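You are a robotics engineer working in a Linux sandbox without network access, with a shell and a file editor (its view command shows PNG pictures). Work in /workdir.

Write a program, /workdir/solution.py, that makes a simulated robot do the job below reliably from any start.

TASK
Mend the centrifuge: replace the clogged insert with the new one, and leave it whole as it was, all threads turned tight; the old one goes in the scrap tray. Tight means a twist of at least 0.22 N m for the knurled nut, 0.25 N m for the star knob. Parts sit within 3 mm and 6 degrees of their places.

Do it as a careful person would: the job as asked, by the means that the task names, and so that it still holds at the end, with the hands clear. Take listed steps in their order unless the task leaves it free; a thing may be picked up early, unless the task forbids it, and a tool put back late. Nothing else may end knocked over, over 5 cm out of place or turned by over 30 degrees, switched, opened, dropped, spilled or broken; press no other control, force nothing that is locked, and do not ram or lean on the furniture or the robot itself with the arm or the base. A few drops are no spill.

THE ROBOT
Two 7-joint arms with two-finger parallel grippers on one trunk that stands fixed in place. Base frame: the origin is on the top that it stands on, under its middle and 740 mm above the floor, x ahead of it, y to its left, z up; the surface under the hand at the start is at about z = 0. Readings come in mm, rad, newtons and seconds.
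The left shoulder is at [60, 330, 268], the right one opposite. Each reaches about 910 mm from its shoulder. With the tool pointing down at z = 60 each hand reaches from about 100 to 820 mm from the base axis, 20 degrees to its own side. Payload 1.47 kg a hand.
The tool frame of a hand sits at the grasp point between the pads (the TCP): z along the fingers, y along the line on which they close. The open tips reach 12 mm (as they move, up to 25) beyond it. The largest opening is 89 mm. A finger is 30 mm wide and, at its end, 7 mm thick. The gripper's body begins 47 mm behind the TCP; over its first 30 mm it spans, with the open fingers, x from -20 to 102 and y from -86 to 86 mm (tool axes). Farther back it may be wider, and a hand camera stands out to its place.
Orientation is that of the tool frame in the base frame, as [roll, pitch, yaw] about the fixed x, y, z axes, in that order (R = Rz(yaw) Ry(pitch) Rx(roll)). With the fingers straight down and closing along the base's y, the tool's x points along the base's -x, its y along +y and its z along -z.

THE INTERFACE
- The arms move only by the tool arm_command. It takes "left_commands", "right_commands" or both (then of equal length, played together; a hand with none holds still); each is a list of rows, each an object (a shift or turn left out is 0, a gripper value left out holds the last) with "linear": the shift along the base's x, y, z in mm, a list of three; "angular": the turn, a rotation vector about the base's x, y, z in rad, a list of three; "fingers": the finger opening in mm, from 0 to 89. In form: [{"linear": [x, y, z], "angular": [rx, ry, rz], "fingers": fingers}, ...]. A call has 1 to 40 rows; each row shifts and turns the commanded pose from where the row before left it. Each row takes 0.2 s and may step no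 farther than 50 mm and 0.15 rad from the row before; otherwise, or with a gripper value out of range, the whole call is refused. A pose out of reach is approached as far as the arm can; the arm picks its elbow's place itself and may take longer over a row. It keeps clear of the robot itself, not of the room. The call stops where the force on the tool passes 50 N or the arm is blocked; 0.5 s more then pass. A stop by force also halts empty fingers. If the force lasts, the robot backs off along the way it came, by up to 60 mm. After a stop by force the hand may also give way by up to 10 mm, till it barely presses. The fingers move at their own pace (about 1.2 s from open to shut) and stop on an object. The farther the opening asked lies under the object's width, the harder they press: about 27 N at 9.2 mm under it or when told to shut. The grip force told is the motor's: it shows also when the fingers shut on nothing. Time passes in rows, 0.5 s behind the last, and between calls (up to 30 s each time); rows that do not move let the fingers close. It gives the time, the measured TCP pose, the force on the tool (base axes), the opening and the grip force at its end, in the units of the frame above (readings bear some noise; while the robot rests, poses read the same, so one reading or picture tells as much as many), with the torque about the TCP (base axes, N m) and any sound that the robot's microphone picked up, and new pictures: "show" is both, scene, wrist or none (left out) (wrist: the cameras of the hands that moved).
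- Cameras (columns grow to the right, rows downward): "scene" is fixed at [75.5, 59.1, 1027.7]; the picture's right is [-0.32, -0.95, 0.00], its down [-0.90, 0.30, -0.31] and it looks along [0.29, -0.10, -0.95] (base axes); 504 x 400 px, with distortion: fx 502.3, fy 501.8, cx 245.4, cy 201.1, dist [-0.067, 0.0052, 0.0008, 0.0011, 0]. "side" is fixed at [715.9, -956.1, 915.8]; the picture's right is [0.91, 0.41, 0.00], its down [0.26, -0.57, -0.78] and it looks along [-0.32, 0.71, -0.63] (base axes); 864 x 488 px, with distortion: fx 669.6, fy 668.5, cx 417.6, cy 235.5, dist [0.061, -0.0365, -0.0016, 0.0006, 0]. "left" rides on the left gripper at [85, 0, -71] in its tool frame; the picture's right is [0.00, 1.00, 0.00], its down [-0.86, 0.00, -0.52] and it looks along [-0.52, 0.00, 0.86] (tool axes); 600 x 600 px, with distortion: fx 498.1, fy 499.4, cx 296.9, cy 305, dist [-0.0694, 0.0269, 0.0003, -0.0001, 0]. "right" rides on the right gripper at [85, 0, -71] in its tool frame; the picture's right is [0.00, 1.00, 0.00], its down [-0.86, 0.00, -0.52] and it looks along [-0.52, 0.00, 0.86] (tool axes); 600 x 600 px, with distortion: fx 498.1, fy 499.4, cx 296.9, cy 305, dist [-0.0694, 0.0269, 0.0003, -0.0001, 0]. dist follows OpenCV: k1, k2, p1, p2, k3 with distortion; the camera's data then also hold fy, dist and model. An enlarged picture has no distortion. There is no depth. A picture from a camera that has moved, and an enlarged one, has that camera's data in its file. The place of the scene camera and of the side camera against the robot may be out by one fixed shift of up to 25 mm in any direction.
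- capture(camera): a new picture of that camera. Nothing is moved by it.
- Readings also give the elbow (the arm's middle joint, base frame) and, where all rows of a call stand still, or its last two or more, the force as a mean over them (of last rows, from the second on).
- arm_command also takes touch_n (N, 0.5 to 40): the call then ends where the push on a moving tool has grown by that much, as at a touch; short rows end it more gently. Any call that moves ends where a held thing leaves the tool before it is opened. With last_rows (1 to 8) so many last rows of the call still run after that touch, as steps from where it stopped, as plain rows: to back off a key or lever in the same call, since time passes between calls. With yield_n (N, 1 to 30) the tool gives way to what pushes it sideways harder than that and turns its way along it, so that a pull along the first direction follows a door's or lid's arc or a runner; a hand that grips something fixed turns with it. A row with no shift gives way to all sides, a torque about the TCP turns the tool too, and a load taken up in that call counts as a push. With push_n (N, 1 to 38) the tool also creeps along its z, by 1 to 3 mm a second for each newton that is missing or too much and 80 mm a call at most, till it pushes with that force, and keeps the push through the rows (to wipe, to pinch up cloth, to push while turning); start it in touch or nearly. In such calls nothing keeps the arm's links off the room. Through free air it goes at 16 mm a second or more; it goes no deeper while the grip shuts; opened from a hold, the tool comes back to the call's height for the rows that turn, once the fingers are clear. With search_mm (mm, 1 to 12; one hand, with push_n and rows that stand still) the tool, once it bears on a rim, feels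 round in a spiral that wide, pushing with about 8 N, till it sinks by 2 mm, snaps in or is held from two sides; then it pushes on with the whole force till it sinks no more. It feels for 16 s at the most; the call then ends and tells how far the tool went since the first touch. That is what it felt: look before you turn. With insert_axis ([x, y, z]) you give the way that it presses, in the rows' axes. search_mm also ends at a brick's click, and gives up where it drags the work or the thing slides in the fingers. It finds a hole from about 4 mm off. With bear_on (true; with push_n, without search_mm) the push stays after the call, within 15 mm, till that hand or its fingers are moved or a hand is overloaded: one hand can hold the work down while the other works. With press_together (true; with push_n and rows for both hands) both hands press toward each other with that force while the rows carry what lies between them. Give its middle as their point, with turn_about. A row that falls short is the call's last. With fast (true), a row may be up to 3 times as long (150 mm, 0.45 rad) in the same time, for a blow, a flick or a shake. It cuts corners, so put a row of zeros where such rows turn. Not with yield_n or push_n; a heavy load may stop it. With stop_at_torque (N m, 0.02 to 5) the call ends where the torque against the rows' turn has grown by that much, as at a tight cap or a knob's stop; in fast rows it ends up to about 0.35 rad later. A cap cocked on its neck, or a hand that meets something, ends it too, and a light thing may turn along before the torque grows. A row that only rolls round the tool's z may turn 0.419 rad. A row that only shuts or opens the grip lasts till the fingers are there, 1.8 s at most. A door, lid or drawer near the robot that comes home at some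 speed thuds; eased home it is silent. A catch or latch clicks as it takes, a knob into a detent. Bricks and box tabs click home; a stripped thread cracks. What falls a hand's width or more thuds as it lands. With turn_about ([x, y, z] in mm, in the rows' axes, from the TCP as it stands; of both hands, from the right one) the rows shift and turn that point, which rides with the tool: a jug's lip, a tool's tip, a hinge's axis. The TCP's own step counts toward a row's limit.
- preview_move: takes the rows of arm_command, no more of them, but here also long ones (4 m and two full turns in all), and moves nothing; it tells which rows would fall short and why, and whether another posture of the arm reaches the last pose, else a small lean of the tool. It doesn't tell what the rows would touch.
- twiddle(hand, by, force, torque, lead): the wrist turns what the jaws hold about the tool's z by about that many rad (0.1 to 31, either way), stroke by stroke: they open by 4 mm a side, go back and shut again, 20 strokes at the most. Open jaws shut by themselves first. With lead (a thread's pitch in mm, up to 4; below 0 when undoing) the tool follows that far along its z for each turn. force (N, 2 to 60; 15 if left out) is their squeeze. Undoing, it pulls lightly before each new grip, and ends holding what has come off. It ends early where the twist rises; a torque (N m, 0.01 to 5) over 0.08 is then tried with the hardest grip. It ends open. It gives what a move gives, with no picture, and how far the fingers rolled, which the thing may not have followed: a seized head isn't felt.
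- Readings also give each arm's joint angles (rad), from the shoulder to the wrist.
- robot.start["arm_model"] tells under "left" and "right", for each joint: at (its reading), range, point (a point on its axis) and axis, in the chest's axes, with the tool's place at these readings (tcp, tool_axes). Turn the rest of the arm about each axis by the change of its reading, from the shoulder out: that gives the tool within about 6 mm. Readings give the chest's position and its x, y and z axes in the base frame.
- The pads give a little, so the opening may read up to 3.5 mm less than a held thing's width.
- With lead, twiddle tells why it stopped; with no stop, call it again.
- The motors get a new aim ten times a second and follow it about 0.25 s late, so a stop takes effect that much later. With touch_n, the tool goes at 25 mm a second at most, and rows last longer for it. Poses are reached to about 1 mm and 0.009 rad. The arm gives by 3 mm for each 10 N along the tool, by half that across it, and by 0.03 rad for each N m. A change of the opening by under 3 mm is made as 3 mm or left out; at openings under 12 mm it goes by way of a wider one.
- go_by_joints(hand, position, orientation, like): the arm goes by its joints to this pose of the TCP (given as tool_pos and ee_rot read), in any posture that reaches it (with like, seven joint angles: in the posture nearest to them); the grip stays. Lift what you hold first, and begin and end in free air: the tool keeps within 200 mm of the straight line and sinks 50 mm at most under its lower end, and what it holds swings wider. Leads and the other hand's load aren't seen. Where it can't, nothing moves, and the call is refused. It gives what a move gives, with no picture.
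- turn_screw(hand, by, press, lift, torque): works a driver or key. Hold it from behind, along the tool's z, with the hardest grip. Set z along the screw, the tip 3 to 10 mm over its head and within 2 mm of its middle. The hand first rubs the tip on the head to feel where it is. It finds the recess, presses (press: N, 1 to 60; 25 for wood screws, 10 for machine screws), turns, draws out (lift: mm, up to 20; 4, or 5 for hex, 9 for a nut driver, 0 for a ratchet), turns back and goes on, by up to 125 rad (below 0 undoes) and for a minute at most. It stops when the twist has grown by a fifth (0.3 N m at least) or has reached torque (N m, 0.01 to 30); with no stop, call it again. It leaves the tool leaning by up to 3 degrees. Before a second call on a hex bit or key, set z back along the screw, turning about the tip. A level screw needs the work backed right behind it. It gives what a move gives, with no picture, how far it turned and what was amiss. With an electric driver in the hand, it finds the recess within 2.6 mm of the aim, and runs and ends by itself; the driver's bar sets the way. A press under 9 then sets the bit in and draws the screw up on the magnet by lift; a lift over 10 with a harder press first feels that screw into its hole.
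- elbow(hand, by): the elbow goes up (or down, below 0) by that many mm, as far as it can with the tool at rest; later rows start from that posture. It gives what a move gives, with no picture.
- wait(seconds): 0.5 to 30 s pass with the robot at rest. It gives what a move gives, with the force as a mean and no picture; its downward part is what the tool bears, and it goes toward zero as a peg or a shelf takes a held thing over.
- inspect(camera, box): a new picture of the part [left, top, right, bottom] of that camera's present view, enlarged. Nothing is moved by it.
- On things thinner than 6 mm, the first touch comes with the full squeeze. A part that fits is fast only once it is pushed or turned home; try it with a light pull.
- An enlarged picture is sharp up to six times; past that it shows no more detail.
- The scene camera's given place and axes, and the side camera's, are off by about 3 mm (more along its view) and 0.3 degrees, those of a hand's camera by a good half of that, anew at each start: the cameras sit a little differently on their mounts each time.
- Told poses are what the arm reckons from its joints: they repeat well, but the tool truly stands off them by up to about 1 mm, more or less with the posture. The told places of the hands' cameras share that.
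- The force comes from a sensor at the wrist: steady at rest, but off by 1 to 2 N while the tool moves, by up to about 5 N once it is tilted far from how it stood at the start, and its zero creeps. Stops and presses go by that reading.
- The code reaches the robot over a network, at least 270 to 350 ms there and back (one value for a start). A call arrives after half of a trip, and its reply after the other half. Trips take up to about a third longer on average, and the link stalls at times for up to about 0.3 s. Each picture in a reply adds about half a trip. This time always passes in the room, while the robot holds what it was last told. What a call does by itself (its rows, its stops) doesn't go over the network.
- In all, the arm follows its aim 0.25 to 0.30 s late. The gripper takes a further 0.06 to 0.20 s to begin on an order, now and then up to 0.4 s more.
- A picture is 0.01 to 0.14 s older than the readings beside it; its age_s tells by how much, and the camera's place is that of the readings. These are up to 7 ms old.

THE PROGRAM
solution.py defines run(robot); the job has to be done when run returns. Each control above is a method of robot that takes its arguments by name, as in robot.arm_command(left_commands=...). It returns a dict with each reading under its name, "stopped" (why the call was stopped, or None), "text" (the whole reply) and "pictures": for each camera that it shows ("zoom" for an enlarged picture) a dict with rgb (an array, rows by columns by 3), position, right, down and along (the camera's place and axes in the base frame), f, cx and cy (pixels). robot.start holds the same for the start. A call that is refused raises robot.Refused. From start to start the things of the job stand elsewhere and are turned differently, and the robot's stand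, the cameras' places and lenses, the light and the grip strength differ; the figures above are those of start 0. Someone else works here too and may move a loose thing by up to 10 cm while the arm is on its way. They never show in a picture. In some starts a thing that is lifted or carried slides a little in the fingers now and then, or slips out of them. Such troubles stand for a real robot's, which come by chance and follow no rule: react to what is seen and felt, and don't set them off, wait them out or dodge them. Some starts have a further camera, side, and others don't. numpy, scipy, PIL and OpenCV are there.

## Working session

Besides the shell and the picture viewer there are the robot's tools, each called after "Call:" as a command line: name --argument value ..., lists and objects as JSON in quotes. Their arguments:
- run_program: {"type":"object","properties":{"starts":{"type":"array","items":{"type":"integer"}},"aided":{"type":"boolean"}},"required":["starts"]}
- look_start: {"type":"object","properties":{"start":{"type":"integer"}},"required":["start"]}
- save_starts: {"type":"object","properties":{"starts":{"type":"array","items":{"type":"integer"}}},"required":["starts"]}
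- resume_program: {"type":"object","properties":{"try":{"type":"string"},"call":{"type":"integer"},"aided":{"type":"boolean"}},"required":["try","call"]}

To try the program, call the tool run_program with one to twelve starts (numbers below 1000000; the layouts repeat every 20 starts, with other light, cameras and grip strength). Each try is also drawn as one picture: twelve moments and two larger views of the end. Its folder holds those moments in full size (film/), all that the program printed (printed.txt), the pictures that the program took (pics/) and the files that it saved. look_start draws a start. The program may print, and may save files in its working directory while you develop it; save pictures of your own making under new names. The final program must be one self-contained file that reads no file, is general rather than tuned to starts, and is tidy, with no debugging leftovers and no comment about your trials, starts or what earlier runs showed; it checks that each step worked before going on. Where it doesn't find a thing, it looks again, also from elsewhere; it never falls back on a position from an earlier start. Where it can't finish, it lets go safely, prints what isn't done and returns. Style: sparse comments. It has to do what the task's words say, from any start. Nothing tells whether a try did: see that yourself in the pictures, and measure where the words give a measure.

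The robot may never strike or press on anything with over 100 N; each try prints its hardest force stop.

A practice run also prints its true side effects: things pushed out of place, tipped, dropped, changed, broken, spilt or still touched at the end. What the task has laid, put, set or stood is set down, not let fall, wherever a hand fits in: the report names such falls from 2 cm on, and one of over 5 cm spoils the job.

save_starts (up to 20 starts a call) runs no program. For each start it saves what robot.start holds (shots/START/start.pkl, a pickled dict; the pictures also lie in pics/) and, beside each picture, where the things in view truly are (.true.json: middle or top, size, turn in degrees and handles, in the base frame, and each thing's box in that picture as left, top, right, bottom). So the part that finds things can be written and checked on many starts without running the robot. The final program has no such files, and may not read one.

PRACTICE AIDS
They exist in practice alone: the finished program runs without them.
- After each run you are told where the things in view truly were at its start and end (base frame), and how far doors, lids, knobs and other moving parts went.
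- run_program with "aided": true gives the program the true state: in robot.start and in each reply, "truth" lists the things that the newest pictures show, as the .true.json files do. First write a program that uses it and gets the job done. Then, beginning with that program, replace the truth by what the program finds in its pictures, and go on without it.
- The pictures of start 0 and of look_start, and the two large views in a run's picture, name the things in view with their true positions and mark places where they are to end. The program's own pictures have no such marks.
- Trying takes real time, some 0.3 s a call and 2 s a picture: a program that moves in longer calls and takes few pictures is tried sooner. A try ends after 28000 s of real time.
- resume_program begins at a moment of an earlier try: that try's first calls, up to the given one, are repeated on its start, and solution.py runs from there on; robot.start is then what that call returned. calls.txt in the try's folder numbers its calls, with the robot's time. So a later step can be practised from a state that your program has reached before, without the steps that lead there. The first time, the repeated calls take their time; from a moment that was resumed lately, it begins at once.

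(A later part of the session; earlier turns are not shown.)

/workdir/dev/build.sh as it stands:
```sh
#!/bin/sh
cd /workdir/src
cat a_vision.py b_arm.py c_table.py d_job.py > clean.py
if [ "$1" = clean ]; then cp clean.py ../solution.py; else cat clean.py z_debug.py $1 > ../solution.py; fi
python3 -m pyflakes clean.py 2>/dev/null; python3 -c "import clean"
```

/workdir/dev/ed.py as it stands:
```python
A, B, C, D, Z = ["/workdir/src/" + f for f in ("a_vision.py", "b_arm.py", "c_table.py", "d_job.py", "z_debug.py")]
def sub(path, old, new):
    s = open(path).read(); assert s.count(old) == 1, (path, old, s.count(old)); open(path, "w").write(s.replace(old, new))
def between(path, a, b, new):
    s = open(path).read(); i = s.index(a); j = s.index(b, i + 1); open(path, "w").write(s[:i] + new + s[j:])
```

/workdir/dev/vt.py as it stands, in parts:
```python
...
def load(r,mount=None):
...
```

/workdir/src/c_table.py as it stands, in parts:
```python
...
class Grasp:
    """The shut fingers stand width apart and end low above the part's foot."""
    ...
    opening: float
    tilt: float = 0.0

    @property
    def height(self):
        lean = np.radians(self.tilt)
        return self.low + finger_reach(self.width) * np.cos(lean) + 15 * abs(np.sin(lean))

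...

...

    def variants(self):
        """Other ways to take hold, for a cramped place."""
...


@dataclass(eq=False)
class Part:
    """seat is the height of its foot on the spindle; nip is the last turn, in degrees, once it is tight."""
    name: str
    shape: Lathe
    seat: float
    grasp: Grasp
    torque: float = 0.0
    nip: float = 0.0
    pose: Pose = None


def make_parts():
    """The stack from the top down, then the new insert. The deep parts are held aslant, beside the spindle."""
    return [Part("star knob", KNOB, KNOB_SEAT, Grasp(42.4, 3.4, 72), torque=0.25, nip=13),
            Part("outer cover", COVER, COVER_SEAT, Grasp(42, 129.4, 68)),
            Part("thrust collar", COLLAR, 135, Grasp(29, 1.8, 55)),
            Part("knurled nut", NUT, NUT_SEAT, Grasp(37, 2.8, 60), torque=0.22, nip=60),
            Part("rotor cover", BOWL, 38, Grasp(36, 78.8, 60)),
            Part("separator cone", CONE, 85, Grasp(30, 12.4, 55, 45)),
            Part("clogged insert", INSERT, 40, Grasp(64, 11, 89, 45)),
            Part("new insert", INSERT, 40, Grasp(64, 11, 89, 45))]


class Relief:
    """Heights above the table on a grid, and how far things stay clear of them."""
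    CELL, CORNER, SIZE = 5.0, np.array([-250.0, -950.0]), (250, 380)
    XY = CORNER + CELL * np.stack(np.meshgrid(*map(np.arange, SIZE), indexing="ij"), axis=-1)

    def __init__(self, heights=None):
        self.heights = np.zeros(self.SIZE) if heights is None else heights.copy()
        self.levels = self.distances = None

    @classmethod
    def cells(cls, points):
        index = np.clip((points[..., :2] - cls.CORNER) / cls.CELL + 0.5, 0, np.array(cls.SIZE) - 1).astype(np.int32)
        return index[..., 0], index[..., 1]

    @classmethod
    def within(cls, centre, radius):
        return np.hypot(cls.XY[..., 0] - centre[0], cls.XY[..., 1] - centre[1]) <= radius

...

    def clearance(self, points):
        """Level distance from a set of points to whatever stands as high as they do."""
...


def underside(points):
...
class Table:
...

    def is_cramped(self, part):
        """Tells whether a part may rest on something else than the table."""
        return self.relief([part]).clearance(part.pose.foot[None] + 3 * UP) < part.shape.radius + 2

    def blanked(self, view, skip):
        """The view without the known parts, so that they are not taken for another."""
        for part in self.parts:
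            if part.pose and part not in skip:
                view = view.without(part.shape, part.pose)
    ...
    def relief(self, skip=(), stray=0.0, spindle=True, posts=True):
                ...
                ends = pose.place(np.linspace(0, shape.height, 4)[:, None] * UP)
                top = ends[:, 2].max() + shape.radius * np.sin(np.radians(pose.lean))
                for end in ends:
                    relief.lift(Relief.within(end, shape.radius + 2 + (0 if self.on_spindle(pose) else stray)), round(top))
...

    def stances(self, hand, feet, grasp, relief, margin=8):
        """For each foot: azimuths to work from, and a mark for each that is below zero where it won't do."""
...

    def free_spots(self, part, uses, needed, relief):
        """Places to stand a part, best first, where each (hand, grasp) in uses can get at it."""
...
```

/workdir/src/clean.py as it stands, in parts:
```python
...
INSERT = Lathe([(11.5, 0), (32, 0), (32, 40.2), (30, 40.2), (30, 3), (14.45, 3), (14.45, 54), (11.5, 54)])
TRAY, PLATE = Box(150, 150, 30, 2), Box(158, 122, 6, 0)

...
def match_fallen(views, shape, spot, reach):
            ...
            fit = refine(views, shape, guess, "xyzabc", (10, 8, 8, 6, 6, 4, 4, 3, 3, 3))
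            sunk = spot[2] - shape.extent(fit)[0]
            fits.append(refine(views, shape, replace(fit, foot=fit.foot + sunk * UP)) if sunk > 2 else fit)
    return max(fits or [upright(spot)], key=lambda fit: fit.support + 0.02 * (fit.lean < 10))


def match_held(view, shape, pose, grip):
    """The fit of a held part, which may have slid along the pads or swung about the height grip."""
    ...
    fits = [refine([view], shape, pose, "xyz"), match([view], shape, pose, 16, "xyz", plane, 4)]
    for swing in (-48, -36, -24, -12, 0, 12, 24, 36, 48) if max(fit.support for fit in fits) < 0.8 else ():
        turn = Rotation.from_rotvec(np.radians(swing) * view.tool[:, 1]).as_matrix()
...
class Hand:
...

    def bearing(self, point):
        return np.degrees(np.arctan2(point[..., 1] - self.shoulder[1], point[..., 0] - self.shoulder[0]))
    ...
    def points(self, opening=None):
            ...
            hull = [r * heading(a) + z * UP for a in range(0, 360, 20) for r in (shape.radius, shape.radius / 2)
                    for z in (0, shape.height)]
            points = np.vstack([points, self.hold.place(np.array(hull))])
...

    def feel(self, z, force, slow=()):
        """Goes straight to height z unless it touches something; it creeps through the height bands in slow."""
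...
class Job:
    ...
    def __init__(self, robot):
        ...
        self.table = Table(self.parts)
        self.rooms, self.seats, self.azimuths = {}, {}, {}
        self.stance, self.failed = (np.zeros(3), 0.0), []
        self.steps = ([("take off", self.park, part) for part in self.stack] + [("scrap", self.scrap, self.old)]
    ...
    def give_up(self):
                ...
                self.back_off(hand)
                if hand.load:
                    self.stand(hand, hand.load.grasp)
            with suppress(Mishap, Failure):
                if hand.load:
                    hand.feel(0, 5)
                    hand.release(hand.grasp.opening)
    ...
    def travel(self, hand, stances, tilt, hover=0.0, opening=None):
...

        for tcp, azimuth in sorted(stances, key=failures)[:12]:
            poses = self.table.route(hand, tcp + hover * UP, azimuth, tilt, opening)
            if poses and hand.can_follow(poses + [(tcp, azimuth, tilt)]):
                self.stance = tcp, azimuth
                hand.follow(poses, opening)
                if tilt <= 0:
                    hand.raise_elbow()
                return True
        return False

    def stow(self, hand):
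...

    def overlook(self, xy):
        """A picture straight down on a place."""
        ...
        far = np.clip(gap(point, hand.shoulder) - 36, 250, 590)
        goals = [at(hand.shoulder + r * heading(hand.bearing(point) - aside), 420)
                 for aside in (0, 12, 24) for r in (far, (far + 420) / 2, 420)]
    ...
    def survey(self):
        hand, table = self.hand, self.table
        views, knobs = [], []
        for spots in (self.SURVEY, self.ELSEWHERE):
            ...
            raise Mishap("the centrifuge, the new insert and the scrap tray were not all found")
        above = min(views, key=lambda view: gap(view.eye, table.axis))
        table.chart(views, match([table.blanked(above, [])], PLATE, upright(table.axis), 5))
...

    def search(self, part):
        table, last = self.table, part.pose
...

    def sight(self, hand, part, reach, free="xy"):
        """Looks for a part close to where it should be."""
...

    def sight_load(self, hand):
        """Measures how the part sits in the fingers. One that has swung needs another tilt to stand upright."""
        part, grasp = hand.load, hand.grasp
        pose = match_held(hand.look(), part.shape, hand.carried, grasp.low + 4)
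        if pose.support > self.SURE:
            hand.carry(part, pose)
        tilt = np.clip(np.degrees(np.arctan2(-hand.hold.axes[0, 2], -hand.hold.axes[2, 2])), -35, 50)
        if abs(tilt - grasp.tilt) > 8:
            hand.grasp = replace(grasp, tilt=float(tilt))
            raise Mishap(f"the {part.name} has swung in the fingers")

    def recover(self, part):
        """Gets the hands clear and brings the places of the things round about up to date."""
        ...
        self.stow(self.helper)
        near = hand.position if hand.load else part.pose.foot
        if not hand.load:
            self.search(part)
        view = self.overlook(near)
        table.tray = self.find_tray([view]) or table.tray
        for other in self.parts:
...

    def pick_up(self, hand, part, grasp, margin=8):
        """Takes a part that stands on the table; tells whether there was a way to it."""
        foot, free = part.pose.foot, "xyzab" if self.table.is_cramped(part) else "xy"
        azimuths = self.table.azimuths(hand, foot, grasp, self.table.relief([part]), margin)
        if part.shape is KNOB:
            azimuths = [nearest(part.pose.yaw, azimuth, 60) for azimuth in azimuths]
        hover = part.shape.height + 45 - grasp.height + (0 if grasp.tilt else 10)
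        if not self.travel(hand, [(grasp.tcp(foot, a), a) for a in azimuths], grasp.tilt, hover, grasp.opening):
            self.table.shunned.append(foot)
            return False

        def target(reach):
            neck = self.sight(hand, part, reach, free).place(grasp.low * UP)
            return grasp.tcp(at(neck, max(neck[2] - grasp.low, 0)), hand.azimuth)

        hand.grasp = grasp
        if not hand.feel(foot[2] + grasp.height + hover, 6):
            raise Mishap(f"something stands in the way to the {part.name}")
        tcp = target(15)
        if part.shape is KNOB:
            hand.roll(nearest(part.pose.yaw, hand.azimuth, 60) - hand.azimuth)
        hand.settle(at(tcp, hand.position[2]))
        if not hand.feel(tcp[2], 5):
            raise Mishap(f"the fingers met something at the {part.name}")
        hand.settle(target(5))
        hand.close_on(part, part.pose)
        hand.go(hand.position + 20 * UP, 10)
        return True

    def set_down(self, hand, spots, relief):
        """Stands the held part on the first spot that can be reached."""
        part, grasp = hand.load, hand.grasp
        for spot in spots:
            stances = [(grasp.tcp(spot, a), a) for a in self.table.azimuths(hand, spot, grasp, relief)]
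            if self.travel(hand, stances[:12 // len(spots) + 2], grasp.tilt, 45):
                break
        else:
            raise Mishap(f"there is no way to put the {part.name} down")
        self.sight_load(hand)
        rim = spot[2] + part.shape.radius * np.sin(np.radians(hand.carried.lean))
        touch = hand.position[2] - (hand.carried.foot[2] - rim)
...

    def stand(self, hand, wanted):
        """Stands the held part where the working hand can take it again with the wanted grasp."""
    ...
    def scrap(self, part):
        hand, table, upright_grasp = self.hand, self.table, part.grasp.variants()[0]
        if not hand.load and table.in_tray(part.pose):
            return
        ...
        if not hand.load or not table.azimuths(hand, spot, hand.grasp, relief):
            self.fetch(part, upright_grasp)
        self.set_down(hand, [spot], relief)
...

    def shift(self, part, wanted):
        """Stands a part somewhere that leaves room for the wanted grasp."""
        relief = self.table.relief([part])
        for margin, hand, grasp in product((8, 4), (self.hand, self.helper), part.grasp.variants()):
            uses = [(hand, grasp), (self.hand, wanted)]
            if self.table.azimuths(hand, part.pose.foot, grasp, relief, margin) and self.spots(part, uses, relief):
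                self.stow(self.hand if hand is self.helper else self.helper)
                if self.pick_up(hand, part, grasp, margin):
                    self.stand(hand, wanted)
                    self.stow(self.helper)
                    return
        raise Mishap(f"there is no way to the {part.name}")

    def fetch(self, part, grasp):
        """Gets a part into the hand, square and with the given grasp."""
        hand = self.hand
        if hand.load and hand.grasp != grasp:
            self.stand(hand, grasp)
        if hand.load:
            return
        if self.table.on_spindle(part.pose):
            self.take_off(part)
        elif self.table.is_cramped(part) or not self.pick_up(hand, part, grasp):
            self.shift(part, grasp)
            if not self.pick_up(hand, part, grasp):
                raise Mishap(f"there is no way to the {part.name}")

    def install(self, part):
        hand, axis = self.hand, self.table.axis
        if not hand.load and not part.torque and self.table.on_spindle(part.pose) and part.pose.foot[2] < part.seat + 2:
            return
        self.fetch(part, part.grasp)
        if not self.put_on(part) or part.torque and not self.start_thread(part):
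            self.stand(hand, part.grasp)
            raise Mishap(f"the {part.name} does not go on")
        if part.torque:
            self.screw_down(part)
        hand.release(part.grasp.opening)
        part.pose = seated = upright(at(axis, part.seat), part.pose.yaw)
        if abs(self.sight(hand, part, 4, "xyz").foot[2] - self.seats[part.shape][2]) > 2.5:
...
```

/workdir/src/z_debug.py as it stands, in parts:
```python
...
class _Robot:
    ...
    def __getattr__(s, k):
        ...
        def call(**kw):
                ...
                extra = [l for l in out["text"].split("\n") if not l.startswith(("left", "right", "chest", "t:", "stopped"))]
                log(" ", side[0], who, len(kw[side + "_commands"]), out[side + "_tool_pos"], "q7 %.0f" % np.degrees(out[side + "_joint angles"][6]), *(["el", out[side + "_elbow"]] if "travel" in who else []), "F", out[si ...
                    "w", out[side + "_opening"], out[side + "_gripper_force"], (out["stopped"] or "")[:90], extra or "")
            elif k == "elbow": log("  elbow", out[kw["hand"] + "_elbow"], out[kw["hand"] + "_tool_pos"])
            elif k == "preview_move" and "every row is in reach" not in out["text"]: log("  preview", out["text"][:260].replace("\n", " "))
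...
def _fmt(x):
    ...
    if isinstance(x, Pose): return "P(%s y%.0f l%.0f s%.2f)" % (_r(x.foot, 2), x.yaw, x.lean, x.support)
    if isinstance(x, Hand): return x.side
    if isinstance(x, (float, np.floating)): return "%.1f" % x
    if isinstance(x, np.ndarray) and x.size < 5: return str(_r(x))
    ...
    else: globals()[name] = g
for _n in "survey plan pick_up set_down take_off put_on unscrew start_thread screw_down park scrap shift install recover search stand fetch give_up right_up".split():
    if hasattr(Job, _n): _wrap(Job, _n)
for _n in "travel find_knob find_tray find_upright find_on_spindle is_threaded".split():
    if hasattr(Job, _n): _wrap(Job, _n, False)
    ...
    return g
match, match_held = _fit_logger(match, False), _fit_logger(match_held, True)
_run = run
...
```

```bash
cd /workdir; cp src/d_job.py dev/old/d_job_019.py; cp src/c_table.py dev/old/c_table_019.py; python3 - <<'EOF'
import sys; sys.path.insert(0,'dev')
from ed import *
# vision
sub(A, '''            sunk = spot[2] - shape.extent(fit)[0]
            fits.append(refine(views, shape, replace(fit, foot=fit.foot + sunk * UP)) if sunk > 2 else fit)
    return max(fits or [upright(spot)], key=lambda fit: fit.support + 0.02 * (fit.lean < 10))
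''', '''            sunk = spot[2] - shape.extent(fit)[0]
            if sunk > 2:
                fit = refine(views, shape, replace(fit, foot=fit.foot + sunk * UP))
            fits.append((fit.support - 0.03 * max(sunk - 2, 0) + 0.02 * (fit.lean < 10), fit))
    return max(fits or [(0, upright(spot))], key=lambda entry: entry[0])[1]
''')
sub(A, "for swing in (-48, -36, -24, -12, 0, 12, 24, 36, 48) if max", "for swing in range(-72, 73, 12) if max")
sub(A, '''TRAY, PLATE =''', '''BASE = Lathe([(0, 0), (50, 0), (50, 28), (13, 45), (6, SPINDLE_TIP), (0, SPINDLE_TIP)])
TRAY, PLATE =''')
# arm
sub(B, '''                    for z in (0, shape.height)]''', '''                    for z in (0, shape.height / 2, shape.height)]''')
sub(B, '''    def bearing(self, point):''', '''    def load_at(self, tilt):
        """How the held part would lie about the TCP at azimuth zero."""
        axes = orient(0, tilt)
        return Pose(axes @ self.hold.foot, axes @ self.hold.axes)

    def level_load(self):
        """Plans to stand the held part, or let it tip onto its foot; failing that, to lay it on its side."""
        shape, axis = self.load.shape, self.hold.axes[:, 2]
        tilt = np.degrees(np.arctan2(-axis[0], -axis[2]))
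        if abs(tilt) > 45 + 0.7 * np.degrees(np.arctan2(shape.radius, shape.height / 2)):
            tilt -= 90 * np.sign(tilt)
        grasp = replace(self.grasp, low=0, tilt=float(np.clip(tilt, -45, 45)))
        self.grasp = replace(grasp, low=max(-shape.extent(self.load_at(grasp.tilt))[0] - grasp.height, 0))

    def bearing(self, point):''')
sub(B, '''    def feel(self, z''', '''    def unwind(self):
        """Takes the arm back to its plain posture if the shoulder has wound round; tells whether it had."""
        if abs(self.read("joint angles")[2]) < 1.0:
            return False
        self.feel(450, 15)
        bearing = self.bearing(self.position)
        goal = at(self.shoulder + 400 * heading(bearing), 450)
        angles = Rotation.from_matrix(orient(self.neutral(goal))).as_euler("xyz")
        with suppress(self.robot.Refused):
            self.reading = self.robot.go_by_joints(hand=self.side, position=goal.tolist(), orientation=angles.tolist(),
                                                   like=[-self.sign * np.radians(bearing), -0.2, 0, 1.8, 0, 1.6, 0])
            self.azimuth = self.neutral(goal)
            self.resync()
        return True

    def feel(self, z''')
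# table
between(C, "    def variants(self):", "class Relief:", '''
@dataclass(eq=False)
class Part:
    """waist is the width and height to take it by when it has tumbled; nip is the last turn, once it is tight."""
    name: str
    shape: Lathe
    seat: float
    grasp: Grasp
    waist: tuple
    torque: float = 0.0
    nip: float = 0.0
    pose: Pose = None

    @property
    def tumbled(self):
        return self.pose.lean > 20

    def grasps(self):
        """Other ways to take hold, for a cramped place or a tumbled part."""
        if self.tumbled:
            width, level = self.waist
            return [Grasp(width, level - Grasp.PAD, min(width + 28, 89), tilt) for tilt in (45, -45, 25, -25, 0)]
        return [Grasp(self.grasp.width, self.grasp.low + rise, self.grasp.width + 18, tilt)
                for rise in (0, 5) for tilt in (0, 20, -20, 35, -35)]

    def foot(self, grasp):
        """Where it would have to stand upright to be taken in the same way as it must be now."""
        if self.tumbled:
            waist = self.pose.place((grasp.low + grasp.PAD) * UP)
            return at(waist, max(waist[2] - grasp.PAD, max(self.shape.extent(self.pose)[0], 0) + 2.5) - grasp.low)
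        neck = self.pose.place(grasp.low * UP)
        return at(neck, max(neck[2] - grasp.low, 0))


def make_parts():
    """The stack from the top down, then the new insert. The deep parts are held aslant, beside the spindle."""
    return [Part("star knob", KNOB, KNOB_SEAT, Grasp(42.4, 3.4, 72), (42.4, 20), torque=0.25, nip=13),
            Part("outer cover", COVER, COVER_SEAT, Grasp(42, 129.4, 68), (42, 147)),
            Part("thrust collar", COLLAR, 135, Grasp(29, 1.8, 55), (29, 15)),
            Part("knurled nut", NUT, NUT_SEAT, Grasp(37, 2.8, 60), (37, 18), torque=0.22, nip=60),
            Part("rotor cover", BOWL, 38, Grasp(36, 78.8, 60), (73, 45)),
            Part("separator cone", CONE, 85, Grasp(30, 12.4, 55, 45), (60, 1)),
            Part("clogged insert", INSERT, 40, Grasp(64, 11, 89, 45), (64, 25)),
            Part("new insert", INSERT, 40, Grasp(64, 11, 89, 45), (64, 25))]


''')
sub(C, '''    tilt: float = 0.0

    @property
    def height''', '''    tilt: float = 0.0
    PAD = 19  # from the middle of a slanted pad down to its corner

    @property
    def height''')
sub(C, '''        """The view without the known parts, so that they are not taken for another."""
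''', '''        """The view without the known parts, so that they are not taken for another."""
        view = view.without(BASE, upright(self.axis))
''')
between(C, "    def stances(self", "    def free_spots(", '''    def stances(self, hand, feet, grasp, relief, margin=8, facing=None):
        """For each foot: azimuths to work from, and a mark for each that is below zero where it won't do."""
        rolls = np.arange(-150, 151, 15.0)
        awkward = np.abs(np.abs(rolls) - 100) / 8 if grasp.tilt > 30 else np.abs(rolls) / 30
        azimuths = hand.neutral(feet)[:, None] + rolls
        if facing is not None:
            azimuths = nearest(facing, azimuths, 15)
        tcp = grasp.tcp(feet[:, None], azimuths)
        points = hand.points(grasp.opening) if grasp is hand.grasp else gripper_points(grasp.opening)
        points = underside(points @ orient(0, grasp.tilt).T)
        clear = np.stack([relief.clearance(tcp[:, k, None] + turned(points, azimuths[:, k]))
                          for k in range(len(rolls))], axis=1)
        usable = hand.reaches(tcp, azimuths, grasp.tilt) & hand.reaches(tcp + 130 * UP, azimuths, grasp.tilt)
        if grasp.tilt:
            wrist = tcp - 247 * pointing(azimuths, grasp.tilt)
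            inward, things = heading(hand.bearing(wrist) + 180), Relief(relief.heights * (relief.heights <= self.TALL))
            for back, drop, radius in self.FOREARM:
                usable &= things.clearance((wrist + back * inward - drop * UP)[..., None, :]) > radius
        return azimuths, np.where(usable & (clear >= margin), 20 + np.minimum(clear, 40) - awkward, -1)

    def azimuths(self, hand, foot, grasp, relief, margin=8, facing=None):
        azimuths, marks = self.stances(hand, foot[None], grasp, relief, margin, facing)
        return [azimuths[0, k] for k in np.argsort(-marks[0]) if marks[0, k] > 0]

    def approaches(self, hand, part, grasp, margin=8):
        """Stances to take a loose part from. One that lies is taken along its axis, from the side of its top."""
        foot, relief, top = part.foot(grasp), self.relief([part]), part.pose.axes[:, 2]
        if part.tumbled and part.pose.lean < 165:
            facing = np.degrees(np.arctan2(top[1], top[0])) + 180 * (grasp.tilt > 0)
            azimuths = [azimuth for azimuth in self.azimuths(hand, foot, grasp, relief, margin, facing)
                        if abs(nearest(facing, azimuth, 360 if grasp.tilt else 180) - azimuth) < 1]
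        elif part.shape is KNOB:
            azimuths = [azimuth for azimuth in self.azimuths(hand, foot, grasp, relief, margin, part.pose.yaw)
                        if abs(nearest(part.pose.yaw, azimuth, 60) - azimuth) < 1]
        else:
            azimuths = self.azimuths(hand, foot, grasp, relief, margin)
        return [(grasp.tcp(foot, azimuth), azimuth) for azimuth in azimuths]

    def landings(self, hand, spot, relief):
        """Stances to put the held part down from. One that is laid on its side has to be taken again aslant."""
        grasp = hand.grasp
        azimuths, top = self.azimuths(hand, spot, grasp, relief), hand.load_at(grasp.tilt).axes[0, 2]
        if abs(top) > 0.85:
            again = self.azimuths(hand, spot, Grasp(grasp.width, 5, 89, -45 * np.sign(top)), relief)
            azimuths.sort(key=lambda azimuth: (again + [azimuth]).index(azimuth))
        return [(grasp.tcp(spot, azimuth), azimuth) for azimuth in azimuths]

''')
sub(C, '''                top = ends[:, 2].max() + shape.radius * np.sin(np.radians(pose.lean))
''', '''                top = shape.extent(pose)[1]
''')
sub(C, '''    def is_cramped(self, part):
        """Tells whether a part may rest on something else than the table."""
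        return self.relief([part]).clearance(part.pose.foot[None] + 3 * UP) < part.shape.radius + 2
''', '''    def stands_free(self, part):
        """Tells whether a part surely stands on its foot on the table, and on nothing else."""
        pose = part.pose
        return (pose.lean < 8 and not self.in_tray(pose)
                and self.relief([part]).clearance(at(pose.foot, 3)[None]) > part.shape.radius + 2)
''')
# job
sub(D, '''        for tcp, azimuth in sorted(stances, key=failures)[:12]:
            poses = self.table.route(hand, tcp + hover * UP, azimuth, tilt, opening)
            if poses and hand.can_follow(poses + [(tcp, azimuth, tilt)]):
                self.stance = tcp, azimuth
                hand.follow(poses, opening)
                if tilt <= 0:
                    hand.raise_elbow()
                return True
        return False
''', '''        def attempt():
            for tcp, azimuth in sorted(stances, key=failures)[:12]:
                poses = self.table.route(hand, tcp + hover * UP, azimuth, tilt, opening)
                if poses and hand.can_follow(poses + [(tcp, azimuth, tilt)]):
                    self.stance = tcp, azimuth
                    hand.follow(poses, opening)
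                    if -35 < tilt <= 0:
                        hand.raise_elbow()
                    return True
            return False

        return attempt() or bool(stances) and hand.unwind() and attempt()
''')
sub(D, '''    def overlook(self, xy):''', '''    def overlook(self, xy, height=420):''')
sub(D, '''heading(hand.bearing(point) - aside), 420)''', '''heading(hand.bearing(point) - aside), height)''')
sub(D, '''        self.rooms, self.seats, self.azimuths = {}, {}, {}
''', '''        self.rooms, self.seats, self.azimuths, self.earlier = {}, {}, {}, {}
''')
sub(D, '''        above = min(views''', '''        self.earlier = {spot: table.blanked(view, []) for spot, view in zip(self.SURVEY + self.ELSEWHERE, views)}
        above = min(views''')
between(D, "    def search(self, part):", "    def sight(self", '''    def leads(self, part, spot):
        """Where a lost part may be, by a look from above: standing somewhere, or where the table has changed."""
        view, shape = self.table.blanked(self.overlook(spot), [part, self.hand.load]), part.shape
        fits = [match([view], shape, upright(at(view.eye, 0)), 320, count=4)]
        if spot in self.earlier:
            places = view.blobs(view.change_since(self.earlier[spot]), shape)
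            fits += [match_fallen([view], shape, at(place, 0), 10 + 0.6 * shape.radius) for place in places[:4]]
        fits = sorted([fit for fit in fits if fit.support > 0.5], key=lambda fit: -fit.support)
        return [fit.place(shape.height / 2 * UP) for fit in fits]

    def examine(self, part, place):
        """How a part lies at a place, by two close looks; None if it is not there."""
        hand, table = self.hand, self.table
        aside = (30 + part.shape.radius / 2) * heading(hand.bearing(place) + 90)
        views = [table.blanked(self.overlook(place + side, 220 + part.shape.height), [part, hand.load])
                 for side in (aside, -aside)]
        floor = TRAY_FLOOR * table.in_tray(upright(at(place, 0)))
        pose = match_fallen(views, part.shape, at(place, floor), 15)
        if pose.support < self.FOUND:
            return None
        return upright(at(pose.foot, floor), pose.yaw) if pose.lean < 6 and pose.foot[2] < floor + 4 else pose

    def search(self, part):
        table, last = self.table, part.pose
        try:
            if gap(last.foot, table.axis) < 60 and not self.hand.load:
                part.pose = upright(at(table.axis, min(last.foot[2], SPINDLE_TIP)), last.yaw)
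                part.pose = self.find_on_spindle(part)
                if part.pose:
                    return
            part.pose = None
            for spot in (tuple(last.foot[:2]), *self.SURVEY, *self.ELSEWHERE):
                for place in self.leads(part, spot):
                    part.pose = self.examine(part, place)
                    if part.pose:
                        return
            raise Failure(f"the {part.name} is lost")
        finally:
            part.pose = part.pose or last

''')
between(D, "    def sight_load(self", "    def recover(", '''    def sight_load(self, hand):
        """Measures how the part sits in the fingers."""
        part, expected = hand.load, hand.carried
        pads = expected.own(hand.position + (finger_reach(hand.opening) - 6) * hand.axes[:, 2])[2]
        pose = match_held(hand.look(), part.shape, expected, np.clip(pads, 2, part.shape.height - 5))
        if pose.support > self.SURE:
            hand.carry(part, pose)
            if pose.axes[:, 2] @ expected.axes[:, 2] < np.cos(np.radians(8)):
                hand.level_load()
                raise Mishap(f"the {part.name} has swung in the fingers")

''')
sub(D, '''        near = hand.position if hand.load else part.pose.foot
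        if not hand.load:
            self.search(part)
        view = self.overlook(near)
''', '''        if not hand.load:
            self.search(part)
        view = self.overlook(hand.position if hand.load else part.pose.foot)
''')
between(D, "    def pick_up(self", "    def stand(self", '''    def pick_up(self, hand, part, grasp, margin=8):
        """Takes a loose part; tells whether there was a way to it."""
        free = "xy" if self.table.stands_free(part) else "xyzabc"
        level = part.shape.extent(part.pose)[1] + (45 if grasp.tilt else 55)
        hover = level - part.foot(grasp)[2] - grasp.height
        if not self.travel(hand, self.table.approaches(hand, part, grasp, margin), grasp.tilt, hover, grasp.opening):
            self.table.shunned.append(part.pose.foot)
            return False
        hand.grasp = grasp
        if not hand.feel(level, 6):
            raise Mishap(f"something stands in the way to the {part.name}")
        self.sight(hand, part, 15, free)
        if part.shape is KNOB and not part.tumbled:
            hand.roll(nearest(part.pose.yaw, hand.azimuth, 60) - hand.azimuth)
        tcp = grasp.tcp(part.foot(grasp), hand.azimuth)
        hand.settle(at(tcp, hand.position[2]))
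        if not hand.feel(tcp[2], 5):
            raise Mishap(f"the fingers met something at the {part.name}")
        if not part.tumbled:
            self.sight(hand, part, 5, free)
            hand.settle(grasp.tcp(part.foot(grasp), hand.azimuth))
        hand.close_on(part, part.pose)
        hand.go(hand.position + (20 + part.shape.height * part.tumbled) * UP, 10)
        if part.pose.lean > 8:
            hand.level_load()
            self.sight_load(hand)
        return True

    def set_down(self, hand, spots, relief):
        """Puts the held part down on the first spot that can be reached."""
        part, grasp = hand.load, hand.grasp
        for spot in spots:
            if self.travel(hand, self.table.landings(hand, spot, relief)[:12 // len(spots) + 2], grasp.tilt, 45):
                break
        else:
            raise Mishap(f"there is no way to put the {part.name} down")

        def height():
            return min(part.shape.extent(hand.carried)[0], hand.position[2] - grasp.height + grasp.low) - spot[2]

        self.sight_load(hand)
        touch = hand.position[2] - height()
        hand.feel(touch - 6, 4, [(touch - 7, touch + 8)])
        if height() > 4:
            self.sight_load(hand)
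            if height() > 4:
                raise Mishap(f"something is under the {part.name}")
        pose = hand.carried
        part.pose = upright(at(pose.foot, spot[2]), pose.yaw) if pose.lean < 60 else pose
        hand.release(grasp.opening)
        self.sight(hand, part, 6 + pose.lean / 5, "xyzabc" if part.tumbled else "xy")
        hand.go(at(hand.position, max(part.shape.extent(part.pose)[1] + 40, hand.position[2] + 20)), 20)

''')
sub(D, '''        if hand.load:
            self.stand(hand, part.grasp)

''', '''        if hand.load:
            self.stand(hand, part.grasp)
        self.set_free(part, part.grasp)

''')
sub(D, '''        hand, table, upright_grasp = self.hand, self.table, part.grasp.variants()[0]
''', '''        hand, table = self.hand, self.table
''')
sub(D, '''            self.fetch(part, upright_grasp)''', '''            self.fetch(part, replace(part.grasp, opening=82, tilt=0))''')
between(D, "    def shift(self", "    def install(", '''    def shift(self, part, wanted):
        """Puts a part somewhere that leaves room for the wanted grasp."""
        relief = self.table.relief([part])
        for margin, hand, grasp in product((8, 4), (self.hand, self.helper), part.grasps()):
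            uses = [(hand, grasp), (self.hand, wanted)]
            if self.table.approaches(hand, part, grasp, margin) and self.spots(part, uses, relief):
                self.stow(self.hand if hand is self.helper else self.helper)
                if self.pick_up(hand, part, grasp, margin):
                    self.stand(hand, wanted)
                    self.stow(self.helper)
                    return
        raise Mishap(f"there is no way to the {part.name}")

    def set_free(self, part, wanted):
        """Gets a loose part onto its foot, a quarter turn at a time, and onto the open table."""
        for _ in range(4):
            if self.table.stands_free(part):
                return
            self.shift(part, wanted)
        raise Mishap(f"the {part.name} does not stand")

    def fetch(self, part, grasp):
        """Gets a part into the hand, square and with the given grasp."""
        hand = self.hand
        if hand.load and hand.grasp != grasp:
            self.stand(hand, grasp)
        if hand.load:
            return
        if self.table.on_spindle(part.pose):
            self.take_off(part)
            return
        for _ in range(3):
            self.set_free(part, grasp)
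            if self.pick_up(hand, part, grasp):
                return
            self.shift(part, grasp)
        raise Mishap(f"there is no way to the {part.name}")

''')
sub(Z, "give_up right_up", "give_up set_free")
sub(Z, '"travel find_knob find_tray find_upright find_on_spindle is_threaded"', '"travel find_knob find_tray find_upright find_on_spindle is_threaded examine"')
sub(Z, '''*(["el", out[side + "_elbow"]] if "travel" in who else []),''', '''*(["q", np.degrees(out[side + "_joint angles"][:5]).round().astype(int).tolist()] if "attempt" in who else []),''')
sub(Z, '''match, match_held = _fit''', '''_fallen = match_fallen
def match_fallen(views, shape, spot, reach):
    out = _fallen(views, shape, spot, reach)
    log("   fallen", len(views), _r(spot, 0), _fmt(out), "truth", [(t["centre"], t["tilt"]) for t in _S["truth"].values() if gap(t["centre"], spot) < 40 and "tray" not in t["name"]])
    return out
match, match_held = _fit''')
sub(Z, '''    if isinstance(x, Hand): return x.side''', '''    if isinstance(x, Hand): return x.side
    if isinstance(x, Grasp): return "G(%.0f %.1f t%.0f)" % (x.width, x.low, x.tilt)''')
sub(Z, '''            elif k == "elbow":''', '''            elif k == "go_by_joints": log("  JOINTS", out["stopped"], np.degrees(out[kw["hand"] + "_joint angles"]).round())
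            elif k == "elbow":''')
EOF
dev/build.sh; grep -n "variants\|is_cramped" src/*.py | grep -v clean.py
```

```text
(no output)
```

```bash
cd /workdir; wc -l src/*.py; cat dev/build.sh; ls runs | tail -5
```

```text
   454 src/a_vision.py
   256 src/b_arm.py
   302 src/c_table.py
  1569 src/clean.py
   557 src/d_job.py
    97 src/z_debug.py
    29 src/z_exp.py
  3264 total
#!/bin/sh
cd /workdir/src
cat a_vision.py b_arm.py c_table.py d_job.py > clean.py
if [ "$1" = clean ]; then cp clean.py ../solution.py; else cat clean.py z_debug.py $1 > ../solution.py; fi
python3 -m pyflakes clean.py 2>/dev/null; python3 -c "import clean"
020_start15
020_start17
020_start5
020_start7
020_start8
```

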